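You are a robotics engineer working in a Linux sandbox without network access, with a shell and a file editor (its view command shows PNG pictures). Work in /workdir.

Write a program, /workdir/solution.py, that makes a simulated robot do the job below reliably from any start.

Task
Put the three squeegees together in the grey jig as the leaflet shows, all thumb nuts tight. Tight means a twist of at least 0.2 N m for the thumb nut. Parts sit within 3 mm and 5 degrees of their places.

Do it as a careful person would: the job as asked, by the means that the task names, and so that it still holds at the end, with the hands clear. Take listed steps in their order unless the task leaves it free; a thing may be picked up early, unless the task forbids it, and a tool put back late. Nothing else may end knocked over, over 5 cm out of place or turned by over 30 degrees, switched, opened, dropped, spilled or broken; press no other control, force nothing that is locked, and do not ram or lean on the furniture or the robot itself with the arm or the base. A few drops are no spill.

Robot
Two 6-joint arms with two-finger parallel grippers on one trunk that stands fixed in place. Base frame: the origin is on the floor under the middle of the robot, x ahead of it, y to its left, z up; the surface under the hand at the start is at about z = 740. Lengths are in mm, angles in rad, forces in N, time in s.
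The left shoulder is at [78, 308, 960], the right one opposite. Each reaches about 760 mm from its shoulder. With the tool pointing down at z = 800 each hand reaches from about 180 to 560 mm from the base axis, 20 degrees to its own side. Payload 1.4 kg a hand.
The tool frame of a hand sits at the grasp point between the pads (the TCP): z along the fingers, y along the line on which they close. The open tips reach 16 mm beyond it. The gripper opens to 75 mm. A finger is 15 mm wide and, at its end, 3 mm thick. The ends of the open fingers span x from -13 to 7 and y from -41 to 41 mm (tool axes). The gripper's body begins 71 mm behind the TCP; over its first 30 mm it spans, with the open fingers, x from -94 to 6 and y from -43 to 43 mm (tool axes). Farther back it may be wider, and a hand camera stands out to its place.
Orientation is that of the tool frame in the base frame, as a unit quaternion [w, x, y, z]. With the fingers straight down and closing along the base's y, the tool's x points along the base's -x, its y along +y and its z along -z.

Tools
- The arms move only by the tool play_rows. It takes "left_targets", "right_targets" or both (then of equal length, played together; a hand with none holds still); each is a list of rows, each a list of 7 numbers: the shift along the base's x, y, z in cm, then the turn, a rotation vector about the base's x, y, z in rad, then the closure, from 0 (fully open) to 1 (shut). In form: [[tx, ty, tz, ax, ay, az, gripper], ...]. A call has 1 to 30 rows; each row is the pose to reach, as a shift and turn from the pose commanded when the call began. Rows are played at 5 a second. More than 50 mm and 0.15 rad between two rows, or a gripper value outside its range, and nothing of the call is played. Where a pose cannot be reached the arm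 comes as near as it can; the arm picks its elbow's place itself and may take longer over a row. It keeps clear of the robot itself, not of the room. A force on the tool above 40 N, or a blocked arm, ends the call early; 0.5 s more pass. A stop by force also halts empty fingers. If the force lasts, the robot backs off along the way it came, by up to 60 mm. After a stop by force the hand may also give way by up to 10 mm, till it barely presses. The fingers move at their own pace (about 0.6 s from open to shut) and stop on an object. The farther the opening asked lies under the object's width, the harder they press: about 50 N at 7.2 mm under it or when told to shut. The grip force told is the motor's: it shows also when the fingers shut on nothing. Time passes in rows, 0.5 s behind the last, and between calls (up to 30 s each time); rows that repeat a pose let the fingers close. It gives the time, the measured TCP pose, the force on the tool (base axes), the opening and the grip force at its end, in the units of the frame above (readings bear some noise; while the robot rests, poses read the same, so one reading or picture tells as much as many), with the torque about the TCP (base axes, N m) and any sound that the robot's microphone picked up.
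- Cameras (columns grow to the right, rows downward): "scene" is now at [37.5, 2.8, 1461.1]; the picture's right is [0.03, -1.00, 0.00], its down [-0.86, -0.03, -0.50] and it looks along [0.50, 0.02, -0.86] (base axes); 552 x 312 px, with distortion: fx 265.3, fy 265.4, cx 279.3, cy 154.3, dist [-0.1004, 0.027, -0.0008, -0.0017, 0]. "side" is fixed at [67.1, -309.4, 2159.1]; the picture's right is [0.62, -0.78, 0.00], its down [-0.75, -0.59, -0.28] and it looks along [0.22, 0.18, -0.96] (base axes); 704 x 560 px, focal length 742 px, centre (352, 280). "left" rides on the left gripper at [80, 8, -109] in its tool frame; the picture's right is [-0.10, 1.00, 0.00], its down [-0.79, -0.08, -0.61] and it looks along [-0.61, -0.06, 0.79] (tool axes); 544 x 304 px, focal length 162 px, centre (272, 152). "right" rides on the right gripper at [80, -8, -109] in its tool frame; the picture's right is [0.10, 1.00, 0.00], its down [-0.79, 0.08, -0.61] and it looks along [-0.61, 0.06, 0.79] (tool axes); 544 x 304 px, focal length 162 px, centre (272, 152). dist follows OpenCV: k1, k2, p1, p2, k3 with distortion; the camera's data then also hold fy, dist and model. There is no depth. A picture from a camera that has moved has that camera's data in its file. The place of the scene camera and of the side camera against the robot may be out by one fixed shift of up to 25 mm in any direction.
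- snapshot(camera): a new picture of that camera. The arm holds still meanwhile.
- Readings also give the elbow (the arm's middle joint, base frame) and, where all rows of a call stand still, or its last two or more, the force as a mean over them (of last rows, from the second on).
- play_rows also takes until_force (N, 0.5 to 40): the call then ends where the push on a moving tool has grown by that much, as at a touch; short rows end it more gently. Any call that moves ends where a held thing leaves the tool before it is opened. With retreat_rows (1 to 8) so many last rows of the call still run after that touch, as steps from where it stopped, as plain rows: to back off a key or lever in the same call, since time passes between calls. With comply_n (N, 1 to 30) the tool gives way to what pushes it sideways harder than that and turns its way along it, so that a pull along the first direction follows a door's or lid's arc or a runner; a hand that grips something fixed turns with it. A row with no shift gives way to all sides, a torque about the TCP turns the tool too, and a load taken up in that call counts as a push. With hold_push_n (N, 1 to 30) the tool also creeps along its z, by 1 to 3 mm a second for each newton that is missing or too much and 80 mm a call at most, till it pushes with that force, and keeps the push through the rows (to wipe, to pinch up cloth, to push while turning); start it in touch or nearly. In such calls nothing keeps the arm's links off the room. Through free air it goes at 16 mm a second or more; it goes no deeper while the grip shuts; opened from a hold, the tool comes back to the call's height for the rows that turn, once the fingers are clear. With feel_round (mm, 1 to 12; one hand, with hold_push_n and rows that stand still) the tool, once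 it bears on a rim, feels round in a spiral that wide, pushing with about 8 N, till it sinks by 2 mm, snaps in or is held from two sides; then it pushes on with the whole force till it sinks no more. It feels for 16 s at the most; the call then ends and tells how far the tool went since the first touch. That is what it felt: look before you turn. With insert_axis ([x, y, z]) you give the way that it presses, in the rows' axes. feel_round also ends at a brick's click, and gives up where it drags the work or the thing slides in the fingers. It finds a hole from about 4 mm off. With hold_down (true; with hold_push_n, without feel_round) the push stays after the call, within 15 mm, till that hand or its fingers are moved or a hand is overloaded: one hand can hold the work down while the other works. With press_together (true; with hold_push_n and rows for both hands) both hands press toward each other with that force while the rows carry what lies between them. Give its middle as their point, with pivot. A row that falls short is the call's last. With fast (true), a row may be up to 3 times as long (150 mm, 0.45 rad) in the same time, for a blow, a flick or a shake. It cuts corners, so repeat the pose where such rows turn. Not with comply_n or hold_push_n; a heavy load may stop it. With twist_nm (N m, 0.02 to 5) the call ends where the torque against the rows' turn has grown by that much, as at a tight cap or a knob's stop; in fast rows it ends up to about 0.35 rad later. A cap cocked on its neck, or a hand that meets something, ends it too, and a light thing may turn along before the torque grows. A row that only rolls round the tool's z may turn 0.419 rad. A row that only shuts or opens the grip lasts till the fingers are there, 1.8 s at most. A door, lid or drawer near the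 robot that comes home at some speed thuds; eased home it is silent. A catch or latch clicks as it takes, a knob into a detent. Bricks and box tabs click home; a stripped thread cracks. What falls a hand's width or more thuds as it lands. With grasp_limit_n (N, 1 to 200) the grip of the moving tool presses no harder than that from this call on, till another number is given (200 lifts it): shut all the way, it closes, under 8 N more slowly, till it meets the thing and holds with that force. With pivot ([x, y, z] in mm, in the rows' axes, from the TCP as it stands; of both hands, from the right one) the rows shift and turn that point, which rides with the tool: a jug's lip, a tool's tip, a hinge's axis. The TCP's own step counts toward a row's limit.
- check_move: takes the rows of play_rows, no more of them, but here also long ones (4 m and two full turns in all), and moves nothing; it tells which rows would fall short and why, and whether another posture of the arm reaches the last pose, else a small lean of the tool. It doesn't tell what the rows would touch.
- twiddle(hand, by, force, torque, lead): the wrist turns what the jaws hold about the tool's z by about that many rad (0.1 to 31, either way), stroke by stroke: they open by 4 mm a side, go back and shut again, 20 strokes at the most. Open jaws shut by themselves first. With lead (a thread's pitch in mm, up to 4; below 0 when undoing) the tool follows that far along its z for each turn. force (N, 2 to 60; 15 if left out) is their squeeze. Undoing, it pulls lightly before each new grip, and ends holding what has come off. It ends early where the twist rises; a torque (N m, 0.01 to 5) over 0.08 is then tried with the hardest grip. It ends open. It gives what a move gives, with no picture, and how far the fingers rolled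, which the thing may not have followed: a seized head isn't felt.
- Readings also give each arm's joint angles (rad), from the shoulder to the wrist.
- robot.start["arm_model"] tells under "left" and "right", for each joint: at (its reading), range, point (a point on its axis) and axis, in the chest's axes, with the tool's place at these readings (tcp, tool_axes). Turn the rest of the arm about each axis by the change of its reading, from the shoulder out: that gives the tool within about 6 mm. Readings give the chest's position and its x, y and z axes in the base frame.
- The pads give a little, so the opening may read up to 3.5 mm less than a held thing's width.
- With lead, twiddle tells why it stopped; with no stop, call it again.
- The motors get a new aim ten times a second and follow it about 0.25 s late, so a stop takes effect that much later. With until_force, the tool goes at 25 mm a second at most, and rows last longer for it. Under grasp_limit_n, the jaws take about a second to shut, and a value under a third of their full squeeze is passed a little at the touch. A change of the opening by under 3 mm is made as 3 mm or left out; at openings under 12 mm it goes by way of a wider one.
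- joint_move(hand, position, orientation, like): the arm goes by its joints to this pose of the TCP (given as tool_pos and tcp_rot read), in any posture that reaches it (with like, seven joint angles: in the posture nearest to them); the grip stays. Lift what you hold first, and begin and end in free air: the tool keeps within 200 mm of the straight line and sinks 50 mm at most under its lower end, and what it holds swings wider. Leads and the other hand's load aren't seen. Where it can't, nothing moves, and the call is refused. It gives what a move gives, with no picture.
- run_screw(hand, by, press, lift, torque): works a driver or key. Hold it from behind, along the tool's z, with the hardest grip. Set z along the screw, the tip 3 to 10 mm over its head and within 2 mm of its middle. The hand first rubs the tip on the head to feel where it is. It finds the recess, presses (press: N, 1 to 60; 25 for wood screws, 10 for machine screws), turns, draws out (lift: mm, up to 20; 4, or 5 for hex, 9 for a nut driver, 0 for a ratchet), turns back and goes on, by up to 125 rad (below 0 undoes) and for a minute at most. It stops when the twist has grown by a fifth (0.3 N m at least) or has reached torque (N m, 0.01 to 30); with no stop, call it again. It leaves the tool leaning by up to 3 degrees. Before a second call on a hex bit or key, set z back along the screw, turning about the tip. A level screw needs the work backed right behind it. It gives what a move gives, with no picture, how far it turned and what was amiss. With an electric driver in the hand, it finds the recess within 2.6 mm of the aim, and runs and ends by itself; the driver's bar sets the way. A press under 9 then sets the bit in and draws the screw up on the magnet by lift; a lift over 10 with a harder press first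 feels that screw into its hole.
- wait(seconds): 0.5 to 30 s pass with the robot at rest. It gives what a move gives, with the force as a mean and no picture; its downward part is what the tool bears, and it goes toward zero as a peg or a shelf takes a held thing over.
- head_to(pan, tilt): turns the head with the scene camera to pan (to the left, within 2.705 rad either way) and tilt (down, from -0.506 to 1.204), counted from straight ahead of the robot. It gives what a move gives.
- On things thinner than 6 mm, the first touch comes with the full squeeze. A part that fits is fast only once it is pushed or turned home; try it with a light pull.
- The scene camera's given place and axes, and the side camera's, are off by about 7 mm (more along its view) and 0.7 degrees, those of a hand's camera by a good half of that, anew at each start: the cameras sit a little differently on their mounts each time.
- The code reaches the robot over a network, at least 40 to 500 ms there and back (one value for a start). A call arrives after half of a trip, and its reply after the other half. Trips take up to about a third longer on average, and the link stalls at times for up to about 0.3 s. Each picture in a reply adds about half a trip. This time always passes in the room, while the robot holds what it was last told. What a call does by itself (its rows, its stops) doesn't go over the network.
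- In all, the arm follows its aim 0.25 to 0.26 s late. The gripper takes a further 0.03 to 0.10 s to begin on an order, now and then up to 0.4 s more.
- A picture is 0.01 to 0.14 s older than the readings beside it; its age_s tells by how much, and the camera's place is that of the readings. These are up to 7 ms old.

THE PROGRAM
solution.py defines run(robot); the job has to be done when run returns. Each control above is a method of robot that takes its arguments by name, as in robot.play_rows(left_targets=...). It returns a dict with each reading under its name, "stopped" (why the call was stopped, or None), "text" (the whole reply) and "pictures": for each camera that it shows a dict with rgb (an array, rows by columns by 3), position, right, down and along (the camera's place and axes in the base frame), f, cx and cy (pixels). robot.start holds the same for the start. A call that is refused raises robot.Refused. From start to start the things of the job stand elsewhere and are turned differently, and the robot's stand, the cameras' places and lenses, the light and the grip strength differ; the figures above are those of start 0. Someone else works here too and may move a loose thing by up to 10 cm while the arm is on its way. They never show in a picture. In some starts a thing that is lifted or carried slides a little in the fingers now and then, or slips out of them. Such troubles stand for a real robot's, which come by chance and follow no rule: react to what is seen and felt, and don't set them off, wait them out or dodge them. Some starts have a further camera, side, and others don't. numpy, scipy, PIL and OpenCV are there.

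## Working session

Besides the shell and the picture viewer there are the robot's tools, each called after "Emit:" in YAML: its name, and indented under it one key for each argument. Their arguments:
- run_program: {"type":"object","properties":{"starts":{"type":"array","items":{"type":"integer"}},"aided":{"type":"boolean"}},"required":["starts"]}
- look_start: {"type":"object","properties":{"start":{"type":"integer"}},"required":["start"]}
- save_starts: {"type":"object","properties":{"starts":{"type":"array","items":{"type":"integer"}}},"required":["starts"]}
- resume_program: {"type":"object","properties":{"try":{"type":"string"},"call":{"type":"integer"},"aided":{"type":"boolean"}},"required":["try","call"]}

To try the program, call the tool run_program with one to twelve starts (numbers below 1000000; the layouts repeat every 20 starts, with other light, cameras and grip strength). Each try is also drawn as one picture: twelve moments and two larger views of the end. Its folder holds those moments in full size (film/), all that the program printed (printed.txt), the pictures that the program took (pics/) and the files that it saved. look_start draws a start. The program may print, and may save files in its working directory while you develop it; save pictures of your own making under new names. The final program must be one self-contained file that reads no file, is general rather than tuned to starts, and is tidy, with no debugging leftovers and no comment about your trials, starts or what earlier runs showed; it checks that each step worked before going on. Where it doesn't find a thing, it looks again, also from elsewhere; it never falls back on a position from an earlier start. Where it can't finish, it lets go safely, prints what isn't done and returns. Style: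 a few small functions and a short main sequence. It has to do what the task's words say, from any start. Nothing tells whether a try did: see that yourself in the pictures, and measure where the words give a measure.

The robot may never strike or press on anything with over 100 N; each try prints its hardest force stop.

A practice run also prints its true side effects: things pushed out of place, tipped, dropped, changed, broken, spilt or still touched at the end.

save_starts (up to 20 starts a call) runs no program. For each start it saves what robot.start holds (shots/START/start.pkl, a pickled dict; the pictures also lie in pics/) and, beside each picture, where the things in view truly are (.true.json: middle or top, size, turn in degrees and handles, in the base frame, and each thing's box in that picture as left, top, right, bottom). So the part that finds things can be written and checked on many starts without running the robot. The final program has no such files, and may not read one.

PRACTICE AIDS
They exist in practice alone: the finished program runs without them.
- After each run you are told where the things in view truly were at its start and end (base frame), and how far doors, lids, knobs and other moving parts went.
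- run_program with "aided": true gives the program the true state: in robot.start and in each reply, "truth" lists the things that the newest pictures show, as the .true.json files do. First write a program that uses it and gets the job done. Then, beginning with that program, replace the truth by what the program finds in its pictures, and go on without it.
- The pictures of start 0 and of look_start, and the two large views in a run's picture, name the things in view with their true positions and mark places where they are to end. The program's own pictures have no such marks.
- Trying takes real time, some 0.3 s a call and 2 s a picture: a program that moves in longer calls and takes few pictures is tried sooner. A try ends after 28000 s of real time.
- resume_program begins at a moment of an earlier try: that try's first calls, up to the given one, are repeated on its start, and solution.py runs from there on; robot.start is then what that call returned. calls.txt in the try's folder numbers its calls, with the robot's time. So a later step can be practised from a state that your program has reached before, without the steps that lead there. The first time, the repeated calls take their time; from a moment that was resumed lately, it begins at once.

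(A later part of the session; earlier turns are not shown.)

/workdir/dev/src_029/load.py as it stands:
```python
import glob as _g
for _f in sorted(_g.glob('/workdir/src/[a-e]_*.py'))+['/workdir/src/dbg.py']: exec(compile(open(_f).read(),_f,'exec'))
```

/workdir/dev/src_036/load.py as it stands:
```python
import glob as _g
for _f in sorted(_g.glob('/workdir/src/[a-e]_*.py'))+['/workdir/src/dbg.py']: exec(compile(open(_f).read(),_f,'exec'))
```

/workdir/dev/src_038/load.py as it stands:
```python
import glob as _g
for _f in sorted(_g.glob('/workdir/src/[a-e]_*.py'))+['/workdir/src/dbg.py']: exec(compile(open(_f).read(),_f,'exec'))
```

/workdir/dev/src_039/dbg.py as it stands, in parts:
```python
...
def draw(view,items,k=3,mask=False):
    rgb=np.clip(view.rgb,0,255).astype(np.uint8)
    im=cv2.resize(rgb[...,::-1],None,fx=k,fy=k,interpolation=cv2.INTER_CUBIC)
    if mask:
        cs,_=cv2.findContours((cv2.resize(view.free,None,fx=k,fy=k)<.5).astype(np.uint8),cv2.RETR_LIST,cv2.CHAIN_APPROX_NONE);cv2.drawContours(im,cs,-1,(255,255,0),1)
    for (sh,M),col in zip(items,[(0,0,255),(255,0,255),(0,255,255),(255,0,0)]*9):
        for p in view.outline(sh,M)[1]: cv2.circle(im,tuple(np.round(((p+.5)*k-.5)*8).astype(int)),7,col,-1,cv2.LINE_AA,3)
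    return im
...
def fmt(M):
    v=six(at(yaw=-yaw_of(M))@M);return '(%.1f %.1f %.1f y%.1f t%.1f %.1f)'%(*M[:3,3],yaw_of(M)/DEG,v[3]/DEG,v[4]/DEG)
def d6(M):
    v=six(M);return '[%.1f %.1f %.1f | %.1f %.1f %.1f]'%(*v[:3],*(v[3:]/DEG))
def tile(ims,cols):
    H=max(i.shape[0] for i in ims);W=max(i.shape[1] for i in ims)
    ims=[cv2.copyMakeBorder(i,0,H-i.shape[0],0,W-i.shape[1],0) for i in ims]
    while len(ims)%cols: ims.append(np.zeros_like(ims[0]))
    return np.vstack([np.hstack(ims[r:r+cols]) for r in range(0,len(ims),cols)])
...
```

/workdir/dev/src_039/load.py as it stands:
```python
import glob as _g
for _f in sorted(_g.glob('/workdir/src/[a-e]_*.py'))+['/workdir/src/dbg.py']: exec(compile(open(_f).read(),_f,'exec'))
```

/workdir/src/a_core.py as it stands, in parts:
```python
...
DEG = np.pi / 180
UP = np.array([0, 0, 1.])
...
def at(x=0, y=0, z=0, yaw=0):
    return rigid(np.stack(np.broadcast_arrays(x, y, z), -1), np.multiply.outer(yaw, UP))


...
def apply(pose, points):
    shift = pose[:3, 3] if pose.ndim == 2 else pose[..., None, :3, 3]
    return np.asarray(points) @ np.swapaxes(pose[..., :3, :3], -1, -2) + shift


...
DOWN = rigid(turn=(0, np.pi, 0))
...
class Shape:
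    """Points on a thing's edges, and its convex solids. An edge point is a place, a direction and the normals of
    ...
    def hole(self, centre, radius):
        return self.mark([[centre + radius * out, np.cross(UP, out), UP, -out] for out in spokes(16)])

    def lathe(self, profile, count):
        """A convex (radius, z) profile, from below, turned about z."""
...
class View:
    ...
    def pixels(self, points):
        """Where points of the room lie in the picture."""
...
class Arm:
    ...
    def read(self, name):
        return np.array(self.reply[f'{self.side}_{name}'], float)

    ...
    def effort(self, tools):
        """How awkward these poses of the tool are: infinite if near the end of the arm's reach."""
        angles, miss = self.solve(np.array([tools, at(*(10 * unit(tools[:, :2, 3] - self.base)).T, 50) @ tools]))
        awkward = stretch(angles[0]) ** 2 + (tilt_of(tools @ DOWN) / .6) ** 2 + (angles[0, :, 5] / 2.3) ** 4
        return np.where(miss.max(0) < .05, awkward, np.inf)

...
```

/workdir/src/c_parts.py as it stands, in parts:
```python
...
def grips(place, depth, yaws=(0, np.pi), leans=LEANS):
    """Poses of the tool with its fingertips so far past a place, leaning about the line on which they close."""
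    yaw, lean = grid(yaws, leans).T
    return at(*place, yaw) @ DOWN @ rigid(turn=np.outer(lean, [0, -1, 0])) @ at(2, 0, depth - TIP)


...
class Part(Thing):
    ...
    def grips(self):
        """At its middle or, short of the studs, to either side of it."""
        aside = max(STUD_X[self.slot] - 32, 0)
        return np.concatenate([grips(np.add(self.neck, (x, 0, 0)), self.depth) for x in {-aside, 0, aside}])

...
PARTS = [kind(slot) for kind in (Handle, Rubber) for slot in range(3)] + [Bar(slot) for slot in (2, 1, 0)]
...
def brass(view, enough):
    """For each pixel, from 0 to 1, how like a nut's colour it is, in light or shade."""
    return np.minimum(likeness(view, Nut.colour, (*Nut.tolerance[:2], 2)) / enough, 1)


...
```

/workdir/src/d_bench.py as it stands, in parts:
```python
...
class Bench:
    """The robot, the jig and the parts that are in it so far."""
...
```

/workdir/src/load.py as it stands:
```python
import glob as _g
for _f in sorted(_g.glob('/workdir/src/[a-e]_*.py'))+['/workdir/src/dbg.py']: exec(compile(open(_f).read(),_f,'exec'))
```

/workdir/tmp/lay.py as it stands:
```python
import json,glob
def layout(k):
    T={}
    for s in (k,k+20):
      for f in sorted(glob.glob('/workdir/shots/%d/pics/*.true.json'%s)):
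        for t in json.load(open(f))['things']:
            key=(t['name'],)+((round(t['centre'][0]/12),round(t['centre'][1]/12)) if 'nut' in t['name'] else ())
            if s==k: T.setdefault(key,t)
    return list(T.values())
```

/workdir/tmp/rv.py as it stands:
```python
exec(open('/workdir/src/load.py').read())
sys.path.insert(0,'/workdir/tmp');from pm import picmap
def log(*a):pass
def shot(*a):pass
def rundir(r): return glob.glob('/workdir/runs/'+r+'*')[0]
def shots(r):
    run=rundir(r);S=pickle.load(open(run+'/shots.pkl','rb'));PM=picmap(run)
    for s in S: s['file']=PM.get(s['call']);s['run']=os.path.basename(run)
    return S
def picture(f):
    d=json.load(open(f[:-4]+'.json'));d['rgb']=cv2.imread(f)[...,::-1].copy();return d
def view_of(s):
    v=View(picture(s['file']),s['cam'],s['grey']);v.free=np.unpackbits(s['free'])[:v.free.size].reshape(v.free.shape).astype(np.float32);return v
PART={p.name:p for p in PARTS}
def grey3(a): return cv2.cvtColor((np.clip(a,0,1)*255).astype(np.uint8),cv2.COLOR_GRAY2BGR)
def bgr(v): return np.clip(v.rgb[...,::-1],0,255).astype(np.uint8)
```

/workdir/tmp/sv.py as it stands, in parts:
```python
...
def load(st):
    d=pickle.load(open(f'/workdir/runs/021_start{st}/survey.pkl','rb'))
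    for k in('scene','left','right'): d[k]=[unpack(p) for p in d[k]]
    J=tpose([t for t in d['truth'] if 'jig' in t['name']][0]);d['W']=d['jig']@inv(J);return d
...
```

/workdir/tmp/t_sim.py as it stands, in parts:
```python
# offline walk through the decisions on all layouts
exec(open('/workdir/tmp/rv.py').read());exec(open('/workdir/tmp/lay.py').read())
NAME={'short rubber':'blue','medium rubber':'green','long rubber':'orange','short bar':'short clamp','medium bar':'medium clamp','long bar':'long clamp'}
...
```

View /workdir/tmp/m.png

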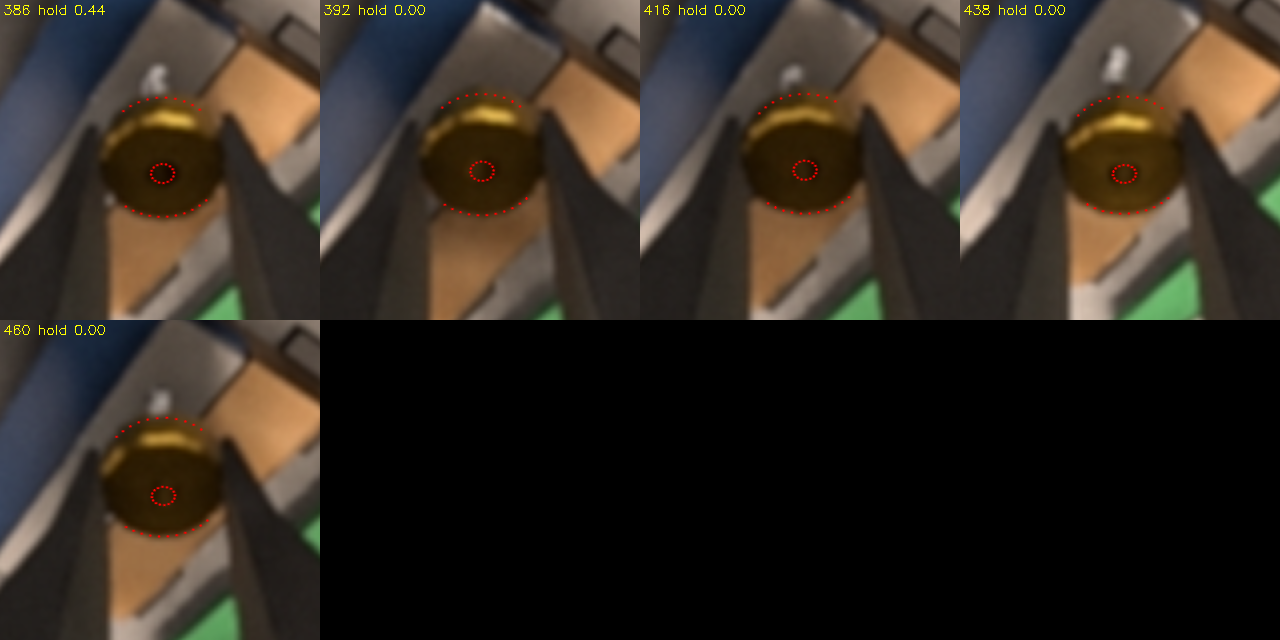

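```bash
cd /workdir && cat > tmp/t_held.py <<'E'
exec(open('/workdir/tmp/rv.py').read())
H=[]
for r in sorted(glob.glob('runs/043*')):
    S=[s for s in shots(r[5:]) if s['tag']=='hold' and 'nut' in s['name']];H+=S;print(r,len(S))
pickle.dump(H,open('tmp/held.pkl','wb'));n=PARTS[9];ims=[]
sel=[]
for r in sorted({s['run'] for s in H}):
    S=[s for s in H if s['run']==r];S.sort(key=lambda s:s['share']);sel+=[S[int(k)] for k in np.linspace(0,len(S)-1,4)]
for s in sel:
    v=view_of(s);c=v.pixels(apply(s['guess'],[0,0,12])).round().astype(int);sl=np.s_[c[1]-24:c[1]+24,c[0]-24:c[0]+24]
    a=np.clip(255*(v.rgb[sl][...,::-1]/160)**.7,0,255).astype(np.uint8);f=grey3(brass(v,.35)[sl]*(.5+.5*v.free[sl]))
    im=cv2.resize(np.hstack([a,f]),None,fx=3.6,fy=3.6,interpolation=cv2.INTER_CUBIC);cv2.putText(im,'%s %d %.2f'%(s['run'][-3:],s['call'],s['share']),(2,12),0,.4,(0,255,255));ims.append(im)
cv2.imwrite('tmp/m.png',tile(ims,4))
E
python3 tmp/t_held.py
```

```text
runs/043_start303 25
runs/043_start309 0
runs/043_start310 39
runs/043_start311 19
runs/043_start313 5
runs/043_start318 17
```

View /workdir/tmp/m.png

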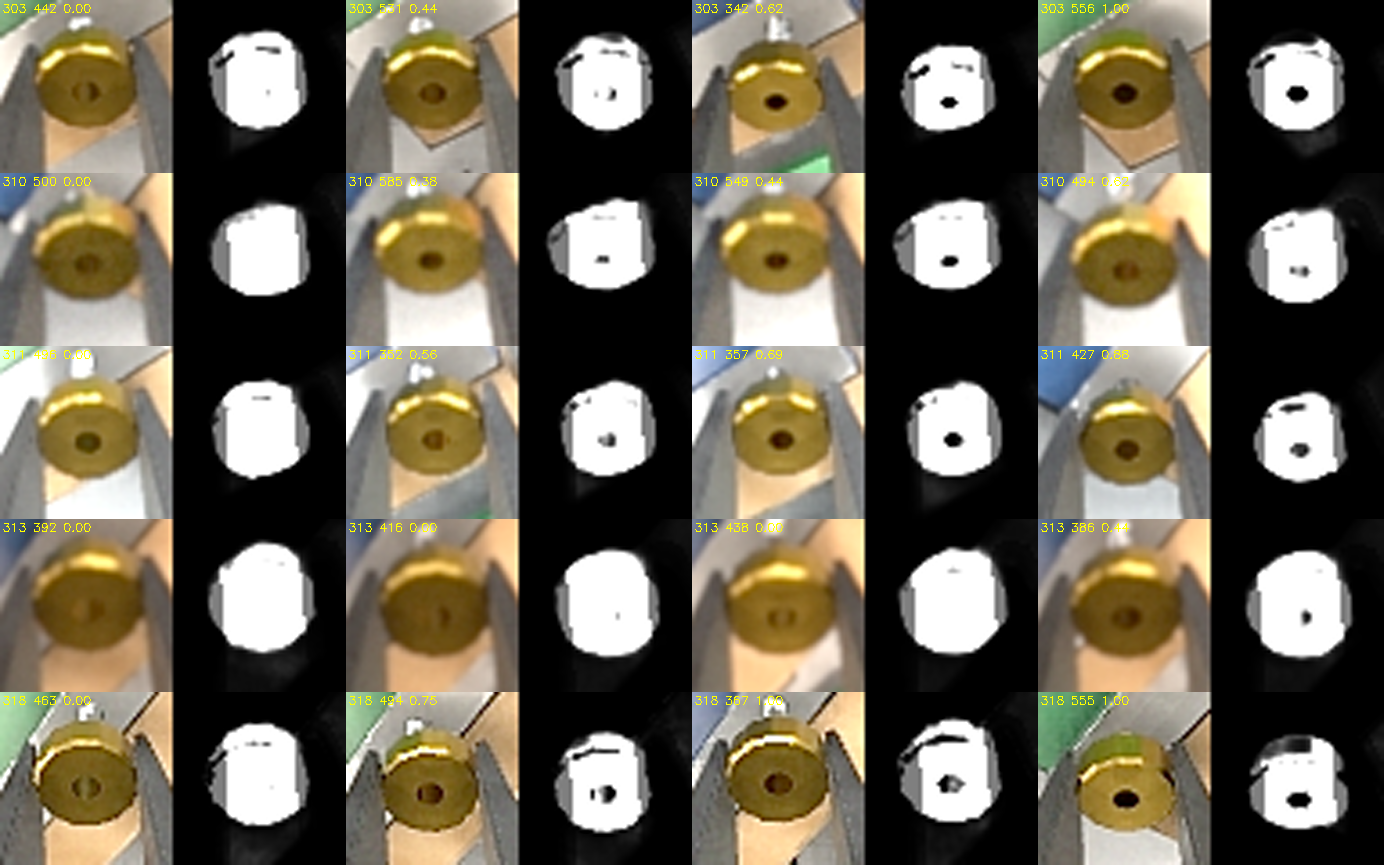

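```bash
cd /workdir && awk '/CHECKPOINT 345/,0' runs/043_start310/log.txt | grep -v "settled\| jig \| seat " | cut -c1-170 | head -70
```

```text
CHECKPOINT 345
== place short squeegee's right nut t 464.0
jig (381.7 40.9 740.0 y-92.9 t-0.1 0.0) 0.84
  beyond 7.2
  spotted (464.0 290.0 749.0 y0.0 t0.0 0.0)
   ~352 examine short squeegee's right nut 0.25 [-1.8 3.0 2.2 | 0.0 0.0 0.0] (462.2 293.0 751.2 y0.0 t0.0 0.0)
   ~354 examine short squeegee's right nut 0.23 [-1.8 3.0 2.2 | 0.0 0.0 0.0] (462.2 293.0 751.2 y0.0 t0.0 0.0)
 plan short squeegee's right nut left 26 (460.2 293.0 771.2 y0.0 t0.0 -0.0) (275.4 16.2 776.2 y-52.9 t-0.1 0.1) (274.2 17.8 796.2 y-52.9 t-0.1 0.1) 0.05
   ~356 pick short squeegee's right nut 0.75 [1.9 -2.5 -5.2 | -0.1 0.1 0.0] 
   ~358 pick short squeegee's right nut 0.75 [0.2 0.6 1.6 | -0.1 0.1 -0.0] 
   ~360 pick short squeegee's right nut 0.75 [0.0 0.3 -0.8 | -0.1 -0.0 0.0] 
  lowered [-0.4 -0.3 0.6 | 0.1 -0.1 -0.1] [ 2.   0.  -0.3] False
  gripped 24.9
   ~365 hold short squeegee's right nut 0.31 [1.1 0.7 -0.0 | -0.0 0.0 0.0] 
  lowered [1.3 -0.0 2.3 | -0.4 -0.2 0.1] [-0.9  0.9 -0.8] True
  felt 10.3
   ~371 hold short squeegee's right nut 0.12 [-1.4 0.3 -0.0 | -0.0 -0.0 -0.0] 
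  lowered [0.4 0.1 1.2 | 0.6 0.2 0.1] [ 0.4  0.4 -0.1] False
TROUBLE the short squeegee's right nut does not show in the fingers
== place short squeegee's right nut t 515.1
jig (381.7 40.9 740.0 y-92.9 t-0.1 0.0) 0.84
  beyond 7.2
  spotted (462.2 293.0 751.2 y0.0 t0.0 0.0)
   ~380 examine short squeegee's right nut 0.24 [-1.2 0.1 -0.3 | 0.0 0.0 0.0] (461.0 293.1 750.8 y0.0 t0.0 0.0)
   ~382 examine short squeegee's right nut 0.23 [-1.2 0.1 -0.3 | 0.0 0.0 0.0] (461.0 293.1 750.8 y0.0 t0.0 0.0)
 plan short squeegee's right nut left 26 (460.0 294.9 770.8 y-60.0 t-0.0 -0.0) (275.4 16.2 776.2 y-52.9 t-0.1 0.1) (274.2 17.8 796.2 y-52.9 t-0.1 0.1) 0.96
   ~384 pick short squeegee's right nut 0.75 [3.7 -1.4 -6.1 | 0.0 -0.1 0.0] 
   ~386 pick short squeegee's right nut 0.75 [-0.3 0.1 1.2 | 0.0 -0.2 -0.0] 
  lowered [-0.1 0.3 0.4 | -0.0 -0.1 0.1] [ 0.5 -0.1  0.5] False
  gripped 24.9
   ~391 hold short squeegee's right nut 0.56 [0.6 -0.1 -0.0 | 0.0 0.0 0.0] 
  lowered [-0.2 0.2 1.1 | -0.1 0.1 -0.0] [-0.2 -0.4  2.2] False
  felt 9.1
   ~397 hold short squeegee's right nut 0.44 [-5.6 -0.3 -0.0 | 0.0 0.0 -0.0] 
  lowered [0.4 0.2 11.0 | 0.1 -0.1 -0.1] [-0.5  0.8 -0.4] True
   ~402 hold short squeegee's right nut 0.5 [-5.1 0.0 -0.0 | -0.0 0.0 0.0] 
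  down 0.87 14.3 [0.7 0.5 14.3 | 0.2 -0.0 -0.1]
  lowered [-0.1 0.2 11.2 | 0.2 0.0 0.3] [0.8 0.  0.3] True
   ~407 hold short squeegee's right nut 0.5 [-5.2 0.0 -0.0 | -0.0 0.0 0.0] 
  down 0.24 14.3 [-0.2 -0.1 14.3 | 0.2 0.0 0.3]
  lowered [-0.1 -0.5 11.5 | 0.2 0.1 -0.1] [-0.3  0.6  0. ] True
   ~412 hold short squeegee's right nut 0.5 [-5.3 0.0 -0.0 | -0.0 0.0 0.0] 
  down 1.04 14.4 [1.1 -0.0 14.4 | 0.2 0.1 0.1]
  lowered [0.3 0.2 11.4 | -0.3 0.1 -0.0] [-1.  -0.4  0.3] True
   ~417 hold short squeegee's right nut 0.44 [-5.3 0.6 -0.0 | -0.0 0.0 0.0] 
  down 0.21 14.3 [0.2 0.0 14.3 | -0.2 0.1 -0.4]
  lowered [0.5 -0.5 11.2 | -0.0 -0.2 0.0] [-0.1  0.7 -0.1] True
   ~423 hold short squeegee's right nut 0.5 [-5.8 0.4 -0.0 | -0.0 0.0 -0.0] 
  down 0.89 14.6 [-0.9 -0.1 14.6 | -0.0 -0.2 0.1]
  lowered [0.5 1.0 11.7 | -0.0 -0.2 0.2] [ 0.3 -0.2  1.5] True
   ~428 hold short squeegee's right nut 0.56 [-5.1 -0.1 -0.0 | 0.0 0.0 0.0] 
  down 1.33 14.3 [1.3 -0.5 14.3 | -0.0 -0.2 0.2]
  lowered [-0.3 -0.8 11.1 | 0.2 0.2 -0.2] [ 0.3 -0.5  1.2] True
   ~433 hold short squeegee's right nut 0.44 [-5.3 -0.2 -0.0 | 0.0 0.0 0.0] 
  down 0.71 14.2 [-0.4 -0.6 14.2 | 0.2 0.2 -0.0]
  lowered [0.2 0.2 11.2 | -0.0 -0.1 0.0] [ 0.1 -0.7  1.5] True
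   ~438 hold short squeegee's right nut 0.44 [-5.6 0.1 -0.0 | -0.0 0.0 0.0] 
  down 1.89 14.4 [1.9 -0.1 14.3 | 0.0 0.0 -0.1]
  lowered [0.3 -0.3 11.4 | 0.0 -0.0 0.0] [-0.4  0.8  0.4] True
   ~443 hold short squeegee's right nut 0.44 [-6.1 -0.5 -0.0 | 0.0 0.0 -0.0] 
  down 0.99 14.3 [0.9 0.4 14.3 | -0.0 -0.1 -0.2]
  lowered [0.4 0.3 11.7 | 0.0 -0.0 -0.2] [-1.1  0.4 -0.5] True
   ~448 hold short squeegee's right nut 0.5 [-5.0 0.1 -0.0 | -0.0 0.0 0.0] 
  down 3.08 14.8 [1.1 2.8 14.8 | -0.0 -0.1 0.1]
  lowered [0.4 0.7 11.3 | -0.0 -0.1 0.0] [-0.4  0.5  0.4] True
   ~454 hold short squeegee's right nut 0.44 [-5.4 0.7 -0.0 | -0.0 0.0 -0.0] 
  down 3.55 14.5 [-1.9 3.0 14.5 | -0.0 0.0 0.0]
  lowered [0.4 0.0 11.7 | -0.0 -0.0 -0.0] [-1.2  0.5  0. ] True
   ~459 hold short squeegee's right nut 0.44 [-5.2 -0.1 -0.0 | 0.0 0.0 0.0] 
  down 1.7 14.4 [-1.2 -1.2 14.4 | 0.1 -0.0 -0.1]
```

```bash
cd /workdir && awk '/CHECKPOINT 301/,0' runs/043_start309/log.txt | grep -v "settled" | cut -c1-190 | head -70; python3 tmp/sh.py 043_start309 301-400 k=3 c=6 r=36 max=24
```

```text
CHECKPOINT 301
== place short squeegee's left nut t 474.3
jig (387.9 -19.4 740.0 y-90.7 t-0.1 -0.0) 0.88
  beyond 6.4
  spotted (214.0 310.0 749.0 y0.0 t0.0 0.0)
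   ~308 examine short squeegee's left nut 0.16 [4.7 5.0 6.7 | 122.0 10.7 -122.0] (218.7 315.0 755.7 y-170.0 t-0.0 90.0)
   ~310 examine short squeegee's left nut 0.14 [4.7 5.0 6.7 | 122.0 10.7 -122.0] (218.7 315.0 755.7 y-170.0 t-0.0 90.0)
 plan short squeegee's left nut left 26 (206.9 315.1 763.7 y7.4 t-15.2 9.6) (240.0 322.0 761.0 y9.3 t-0.0 -90.0) (228.6 320.1 769.2 y9.3 t0.0 10.0) 0.56
   ~315 pick short squeegee's left nut 0.3 [-26.0 -1.1 -15.1 | -0.0 -0.1 -0.0] 
TROUBLE the short squeegee's left nut is not where it was
== place short squeegee's left nut t 515.5
jig (387.9 -19.4 740.0 y-90.7 t-0.1 -0.0) 0.87
  beyond 6.4
  spotted (214.0 310.0 749.0 y0.0 t0.0 0.0)
TEXT 323 left hand out of reach, approached as far as the arm can: row 18 (row 18: the arm would meet the robot's body; short by 3.0 mm and 0.122 rad)
   ~322 examine short squeegee's left nut 0.17 [5.1 5.7 5.4 | 122.0 10.7 -122.0] (219.1 315.7 754.4 y-170.0 t-0.0 90.0)
   ~324 examine short squeegee's left nut 0.16 [5.1 5.7 5.4 | 122.0 10.7 -122.0] (219.1 315.7 754.4 y-170.0 t-0.0 90.0)
 plan short squeegee's left nut left 26 (208.8 311.7 762.4 y14.0 t15.4 14.4) (240.0 322.0 761.0 y9.3 t0.0 -90.0) (229.3 320.2 769.2 y9.3 t-0.0 15.0) 1.66
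   ~329 pick short squeegee's left nut 0.53 [-1.2 -0.9 -1.8 | -0.2 -0.1 -0.0] 
   ~333 pick short squeegee's left nut 0.61 [3.0 1.2 1.3 | -0.8 -0.3 -0.0] 
  lowered [-0.7 0.4 1.4 | -0.0 0.2 -0.7] [0.3 0.  1.1] False
  gripped 24.4
  lowered [-1.5 1.0 5.4 | 0.3 -0.1 -0.4] [ 1.2 -0.3  0.1] True
== place short squeegee's left nut t 571.9
jig (387.9 -19.5 740.0 y-90.7 t-0.1 -0.0) 0.87
  beyond 6.4
  spotted (240.0 322.0 761.0 y9.3 t0.0 -90.0)
   ~346 examine short squeegee's left nut 0.14 [2.2 1.7 2.0 | -0.0 1.1 -180.0] (237.8 323.4 763.2 y-170.0 t-0.0 90.0)
   ~348 examine short squeegee's left nut 0.14 [2.2 1.7 2.0 | -0.0 1.1 -180.0] (237.8 323.4 763.2 y-170.0 t-0.0 90.0)
 plan short squeegee's left nut left 26 (225.7 321.2 771.4 y10.0 t0.0 5.0) (300.0 322.0 761.0 y9.3 t0.0 -90.0) (287.9 320.0 769.1 y9.3 t-0.0 5.0) 1.0
   ~353 pick short squeegee's left nut 0.77 [-4.7 0.2 -4.3 | -0.3 -0.2 -0.0] 
   ~355 pick short squeegee's left nut 0.8 [3.3 -0.6 1.8 | -0.2 -0.2 0.0] 
   ~357 pick short squeegee's left nut 0.77 [-0.7 -0.0 -0.3 | -0.5 -0.1 0.0] 
  lowered [-0.2 -1.0 0.9 | -0.2 0.1 -0.0] [0.3 0.3 0.4] False
  gripped 24.4
  lowered [-0.7 -0.1 0.9 | 0.0 0.2 0.1] [-0.7 -0.7  2.1] True
== place short squeegee's left nut t 622.9
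jig (387.9 -19.4 740.0 y-90.7 t-0.1 -0.0) 0.87
  beyond 6.4
  spotted (300.0 322.0 761.0 y9.3 t0.0 -90.0)
   ~370 examine short squeegee's left nut 0.12 [3.3 0.2 -0.6 | -15.7 -1.2 179.2] (300.6 322.3 764.3 y10.0 t137.9 0.0)
   ~372 examine short squeegee's left nut 0.11 [3.3 0.2 -0.6 | -15.7 -1.2 179.2] (300.6 322.3 764.3 y10.0 t137.9 0.0)
 plan short squeegee's left nut left 26 (287.3 320.0 770.2 y10.0 t0.0 -5.0) (326.0 258.0 761.0 y-10.7 t-0.0 -90.0) (313.9 260.3 769.1 y-10.7 t0.0 5.0) 0.32
   ~377 pick short squeegee's left nut 0.73 [-0.3 0.9 0.1 | -0.0 0.4 0.0] 
   ~380 pick short squeegee's left nut 0.6 [-0.6 -0.5 -0.2 | -0.1 0.4 0.0] 
  lowered [0.2 0.2 0.1 | 0.2 0.3 -0.2] [0.7 0.2 0.1] False
  gripped 24.4
  lowered [1.3 0.5 3.2 | -0.1 -0.1 0.2] [-1.3  1.1 -0.3] True
18
```

View /workdir/tmp/m.png

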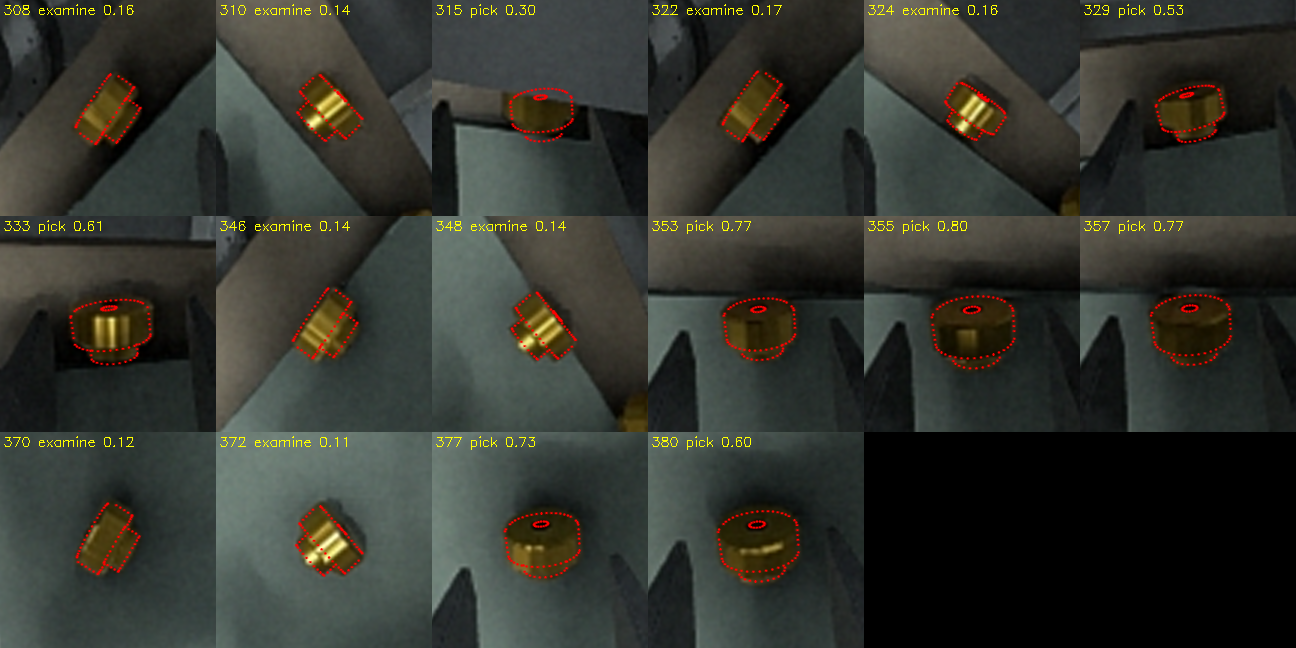

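```bash
cd /workdir && cat > tmp/t_right.py <<'E'
exec(open('/workdir/tmp/rv.py').read())
class R: start=pickle.load(open('/workdir/shots/0/start.pkl','rb'))
b=Bench(R());b.jig=at(375,0,740,-np.pi/2);b.arms[0].wall=570;n=PARTS[9];a=b.arms[0];b.fitted=PARTS[:9]
L=np.arange(-50,51,5)
def rng(P,yaw):
    T=P@grips((0,0,0),8,[yaw],L*DEG);e=np.isfinite(b.effort(a,T));return (L[e].min(),L[e].max()) if e.any() else None
ys=np.arange(-120,121,30);print('      ',*['%8d'%y for y in ys])
for z in (752,761):
  for x,y in ((210,320),(250,320),(300,320),(350,320),(400,320),(450,320),(520,320),(350,220),(350,400),(450,220),(450,400)):
    print(z,x,y,*['%4d%4d'%r if r else '       -' for r in (rng(at(x,y,z),yaw*DEG) for yaw in ys)])
print(fmt(grips((0,0,0),8,[0],[30*DEG])[0]@DOWN),grips((0,0,0),8,[0],[30*DEG])[0][:3,2])
E
python3 tmp/t_right.py; python3 - <<'E'
exec(open('/workdir/tmp/lay.py').read())
for k in range(20): print(k,[tuple(int(v) for v in t['centre']) for t in layout(k) if 'nut' in t['name'] and int(t['centre'][2]) not in(748,757)])
E
```

```text
           -120      -90      -60      -30        0       30       60       90      120
752 210 320        -        -  -30  -5  -30  -5  -30 -10  -30 -10  -30  -5        -        -
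752 250 320        -  -30  30  -30  10  -30  -5  -30  -5  -30  -5  -30  10  -30  30    5  15
752 300 320  -30   0  -30  30  -30  30  -30  15  -30  10  -30  15  -30  30  -30  30  -30  10
752 350 320  -30  -5  -30  30  -30  30  -30  30  -30  30  -30  30  -30  30  -30  30  -30  10
752 400 320  -30  -5  -30  30  -30  30  -30  30  -25  30  -25  30  -30  30  -30  30  -30  10
752 450 320  -30  -5  -30  30  -30  30  -20  30  -15  30  -15  30  -30  30  -30  30  -30  10
752 520 320  -30 -10  -30  30  -15  30   -5  30    0  30    0  30  -10  30  -30  30  -30   5
752 350 220  -30  25  -30  30  -30  30  -30  30  -30  30  -30  30  -30  30  -30  20        -
752 350 400        -  -30  20  -30  30  -30  30  -30  30  -30  30  -25  30  -20  30  -25  30
752 450 220  -15  25  -15  30  -15  30  -15  30  -15  30  -20  30  -30  20  -30  20        -
752 450 400        -  -30  25  -30  30  -20  30  -15  30  -15  30  -20  30  -20  30  -25  30
761 210 320        -        -  -35  -5  -35   0  -35 -10  -35 -10  -35  -5        -        -
761 250 320        -  -35  30  -35  10  -35   0  -35   0  -35   0  -35  10  -35  35    5  15
761 300 320  -35   0  -35  35  -35  35  -35  15  -35  10  -35  15  -35  35  -35  35  -35  10
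761 350 320  -35  -5  -35  35  -35  35  -35  35  -30  35  -35  35  -35  35  -35  35  -35  10
761 400 320  -35  -5  -35  35  -35  35  -30  35  -25  35  -25  35  -35  35  -35  35  -35  10
761 450 320  -35  -5  -35  35  -30  35  -20  35  -15  35  -15  35  -30  35  -35  35  -35  10
761 520 320  -35 -10  -35  35  -10  35   -5  35    0  35    0  35  -10  35  -35  35  -35   5
761 350 220  -35  25  -35  35  -35  35  -30  35  -30  35  -35  35  -35  35  -35  20  -35 -35
761 350 400        -  -35  20  -35  35  -35  35  -30  35  -30  35  -25  35  -20  35  -25  30
761 450 220  -20  25  -20  35  -20  35  -15  35  -15  35  -20  35  -35  20  -35  20        -
761 450 400        -  -35  25  -35  35  -20  35  -15  35  -15  35  -20  35  -20  35  -25  30
(-5.7 0.0 5.9 y0.0 t0.0 -30.0) [ 0.5   0.   -0.87]
0 [(445, 371, 752)]
1 [(347, 246, 752)]
2 [(203, 273, 753)]
3 [(307, 465, 753), (584, 520, 752)]
4 [(479, 530, 750), (416, 255, 753), (377, 534, 753)]
5 [(444, 539, 753)]
6 [(516, 182, 753)]
7 [(332, 432, 749)]
8 [(290, 113, 750), (314, 380, 752)]
9 [(209, 402, 751), (407, 432, 750), (209, 330, 753), (221, 216, 752)]
10 [(322, 289, 752)]
11 [(512, 267, 753)]
12 [(260, 303, 753), (571, 250, 753)]
13 [(447, 444, 753)]
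14 [(306, 280, 753), (309, 212, 750)]
15 [(379, 168, 752), (595, 148, 753)]
16 [(311, 335, 750)]
17 [(365, 425, 753)]
18 [(266, 202, 752), (314, 390, 753)]
19 [(247, 230, 753)]
```

```bash
cd /workdir && python3 tmp/sh.py 043_start310 hold n=nut 300-412 494-540 k=5 c=6 r=24 max=18; cp tmp/m.png tmp/m2.png;  python3 tmp/sh.py 043_start310 hold n=nut 300-412 494-540 k=5 c=6 r=24 max=18 raw=1; python3 -c "
import cv2,numpy as np
cv2.imwrite('tmp/m.png',np.vstack([cv2.imread('tmp/m2.png')]))"; grep -h "felt\|plan.*nut" runs/043_start310/log.txt | cut -c1-150; cat runs/043*/log.txt runs/039*/log.txt | grep felt | awk '{print int($2+.5)}' | sort -n | uniq -c | tr '\n' ';'
```

```text
18
18
 plan short squeegee's left nut left 26 (486.9 224.0 761.2 y-20.0 t-0.0 -0.0) (278.6 76.5 776.2 y-53.0 t-0.1 0.1) (277.5 78.1 796.2 y-53.0 t-0.1 0.1) 
  felt 13.9
 plan short squeegee's right nut left 26 (460.2 293.0 771.2 y0.0 t0.0 -0.0) (275.4 16.2 776.2 y-52.9 t-0.1 0.1) (274.2 17.8 796.2 y-52.9 t-0.1 0.1) 0.
  felt 10.3
 plan short squeegee's right nut left 26 (460.0 294.9 770.8 y-60.0 t-0.0 -0.0) (275.4 16.2 776.2 y-52.9 t-0.1 0.1) (274.2 17.8 796.2 y-52.9 t-0.1 0.1)
  felt 9.1
 plan short squeegee's right nut left 26 (457.4 296.1 771.6 y40.0 t0.0 -0.0) (275.3 16.3 776.2 y-52.9 t-0.1 0.1) (274.2 17.9 796.2 y-52.9 t-0.1 0.1) 1
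  felt 9.6
 plan short squeegee's right nut left 26 (457.4 301.1 772.3 y-100.0 t0.0 -5.0) (275.3 16.3 776.2 y-52.9 t-0.1 0.1) (273.7 18.5 796.0 y-52.9 t-0.1 -4.9
  felt 10.1
      1 8;      2 9;      5 10;      2 11;     17 12;     15 13;     15 14;     14 15;      6 16;      6 17;      1 18;      1 21;      2 22;      2 23;      3 24;
```

View /workdir/tmp/m.png

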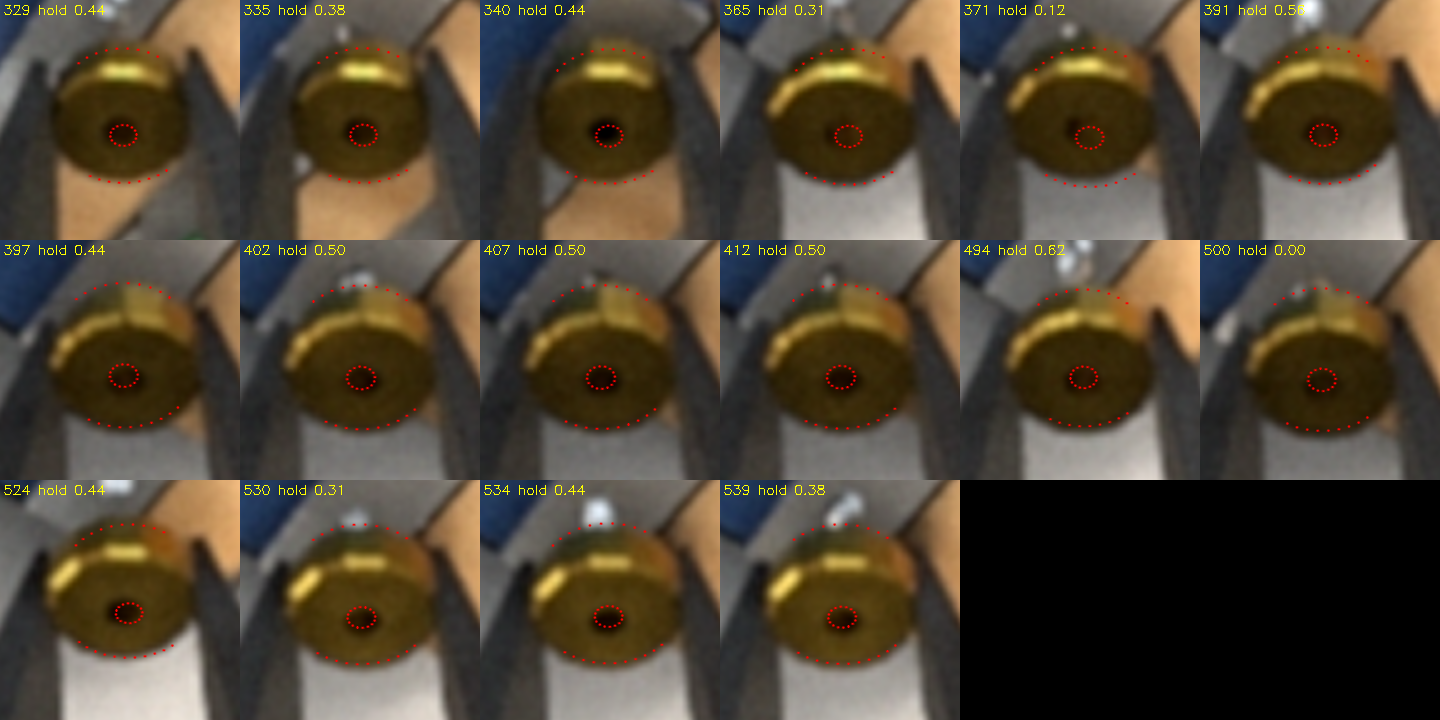

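```bash
cd /workdir && cat > tmp/t_held2.py <<'E'
exec(open('/workdir/tmp/rv.py').read())
n=PARTS[9];ims=[]
S=shots('043_start310');stud=Shape().lathe([(3,0),(3,13.4),(2.4,14)],16);top=Shape().hole(UP*16,12).hole(UP*16,3)
for c in (329,335,340,391,397,402,524,530,534):
    s=[s for s in S if s['call']==c and s['tag']=='hold'][0];seat=[s for s in S if s['call']==c and s['tag']=='seat'][0]['pose'];v=view_of(s);v.free[:]=1
    v.rgb=255*(v.rgb/200)**.75;k=8;im=draw(v,[(top,s['pose']),(stud,seat)],k);im=im[112*k:170*k,243*k:303*k].copy();cv2.putText(im,'%d %s'%(c,d6(inv(seat)@s['pose'])),(2,14),0,.5,(0,255,255));ims.append(im)
cv2.imwrite('tmp/m.png',tile(ims,3))
E
python3 tmp/t_held2.py
```

```text
(no output)
```

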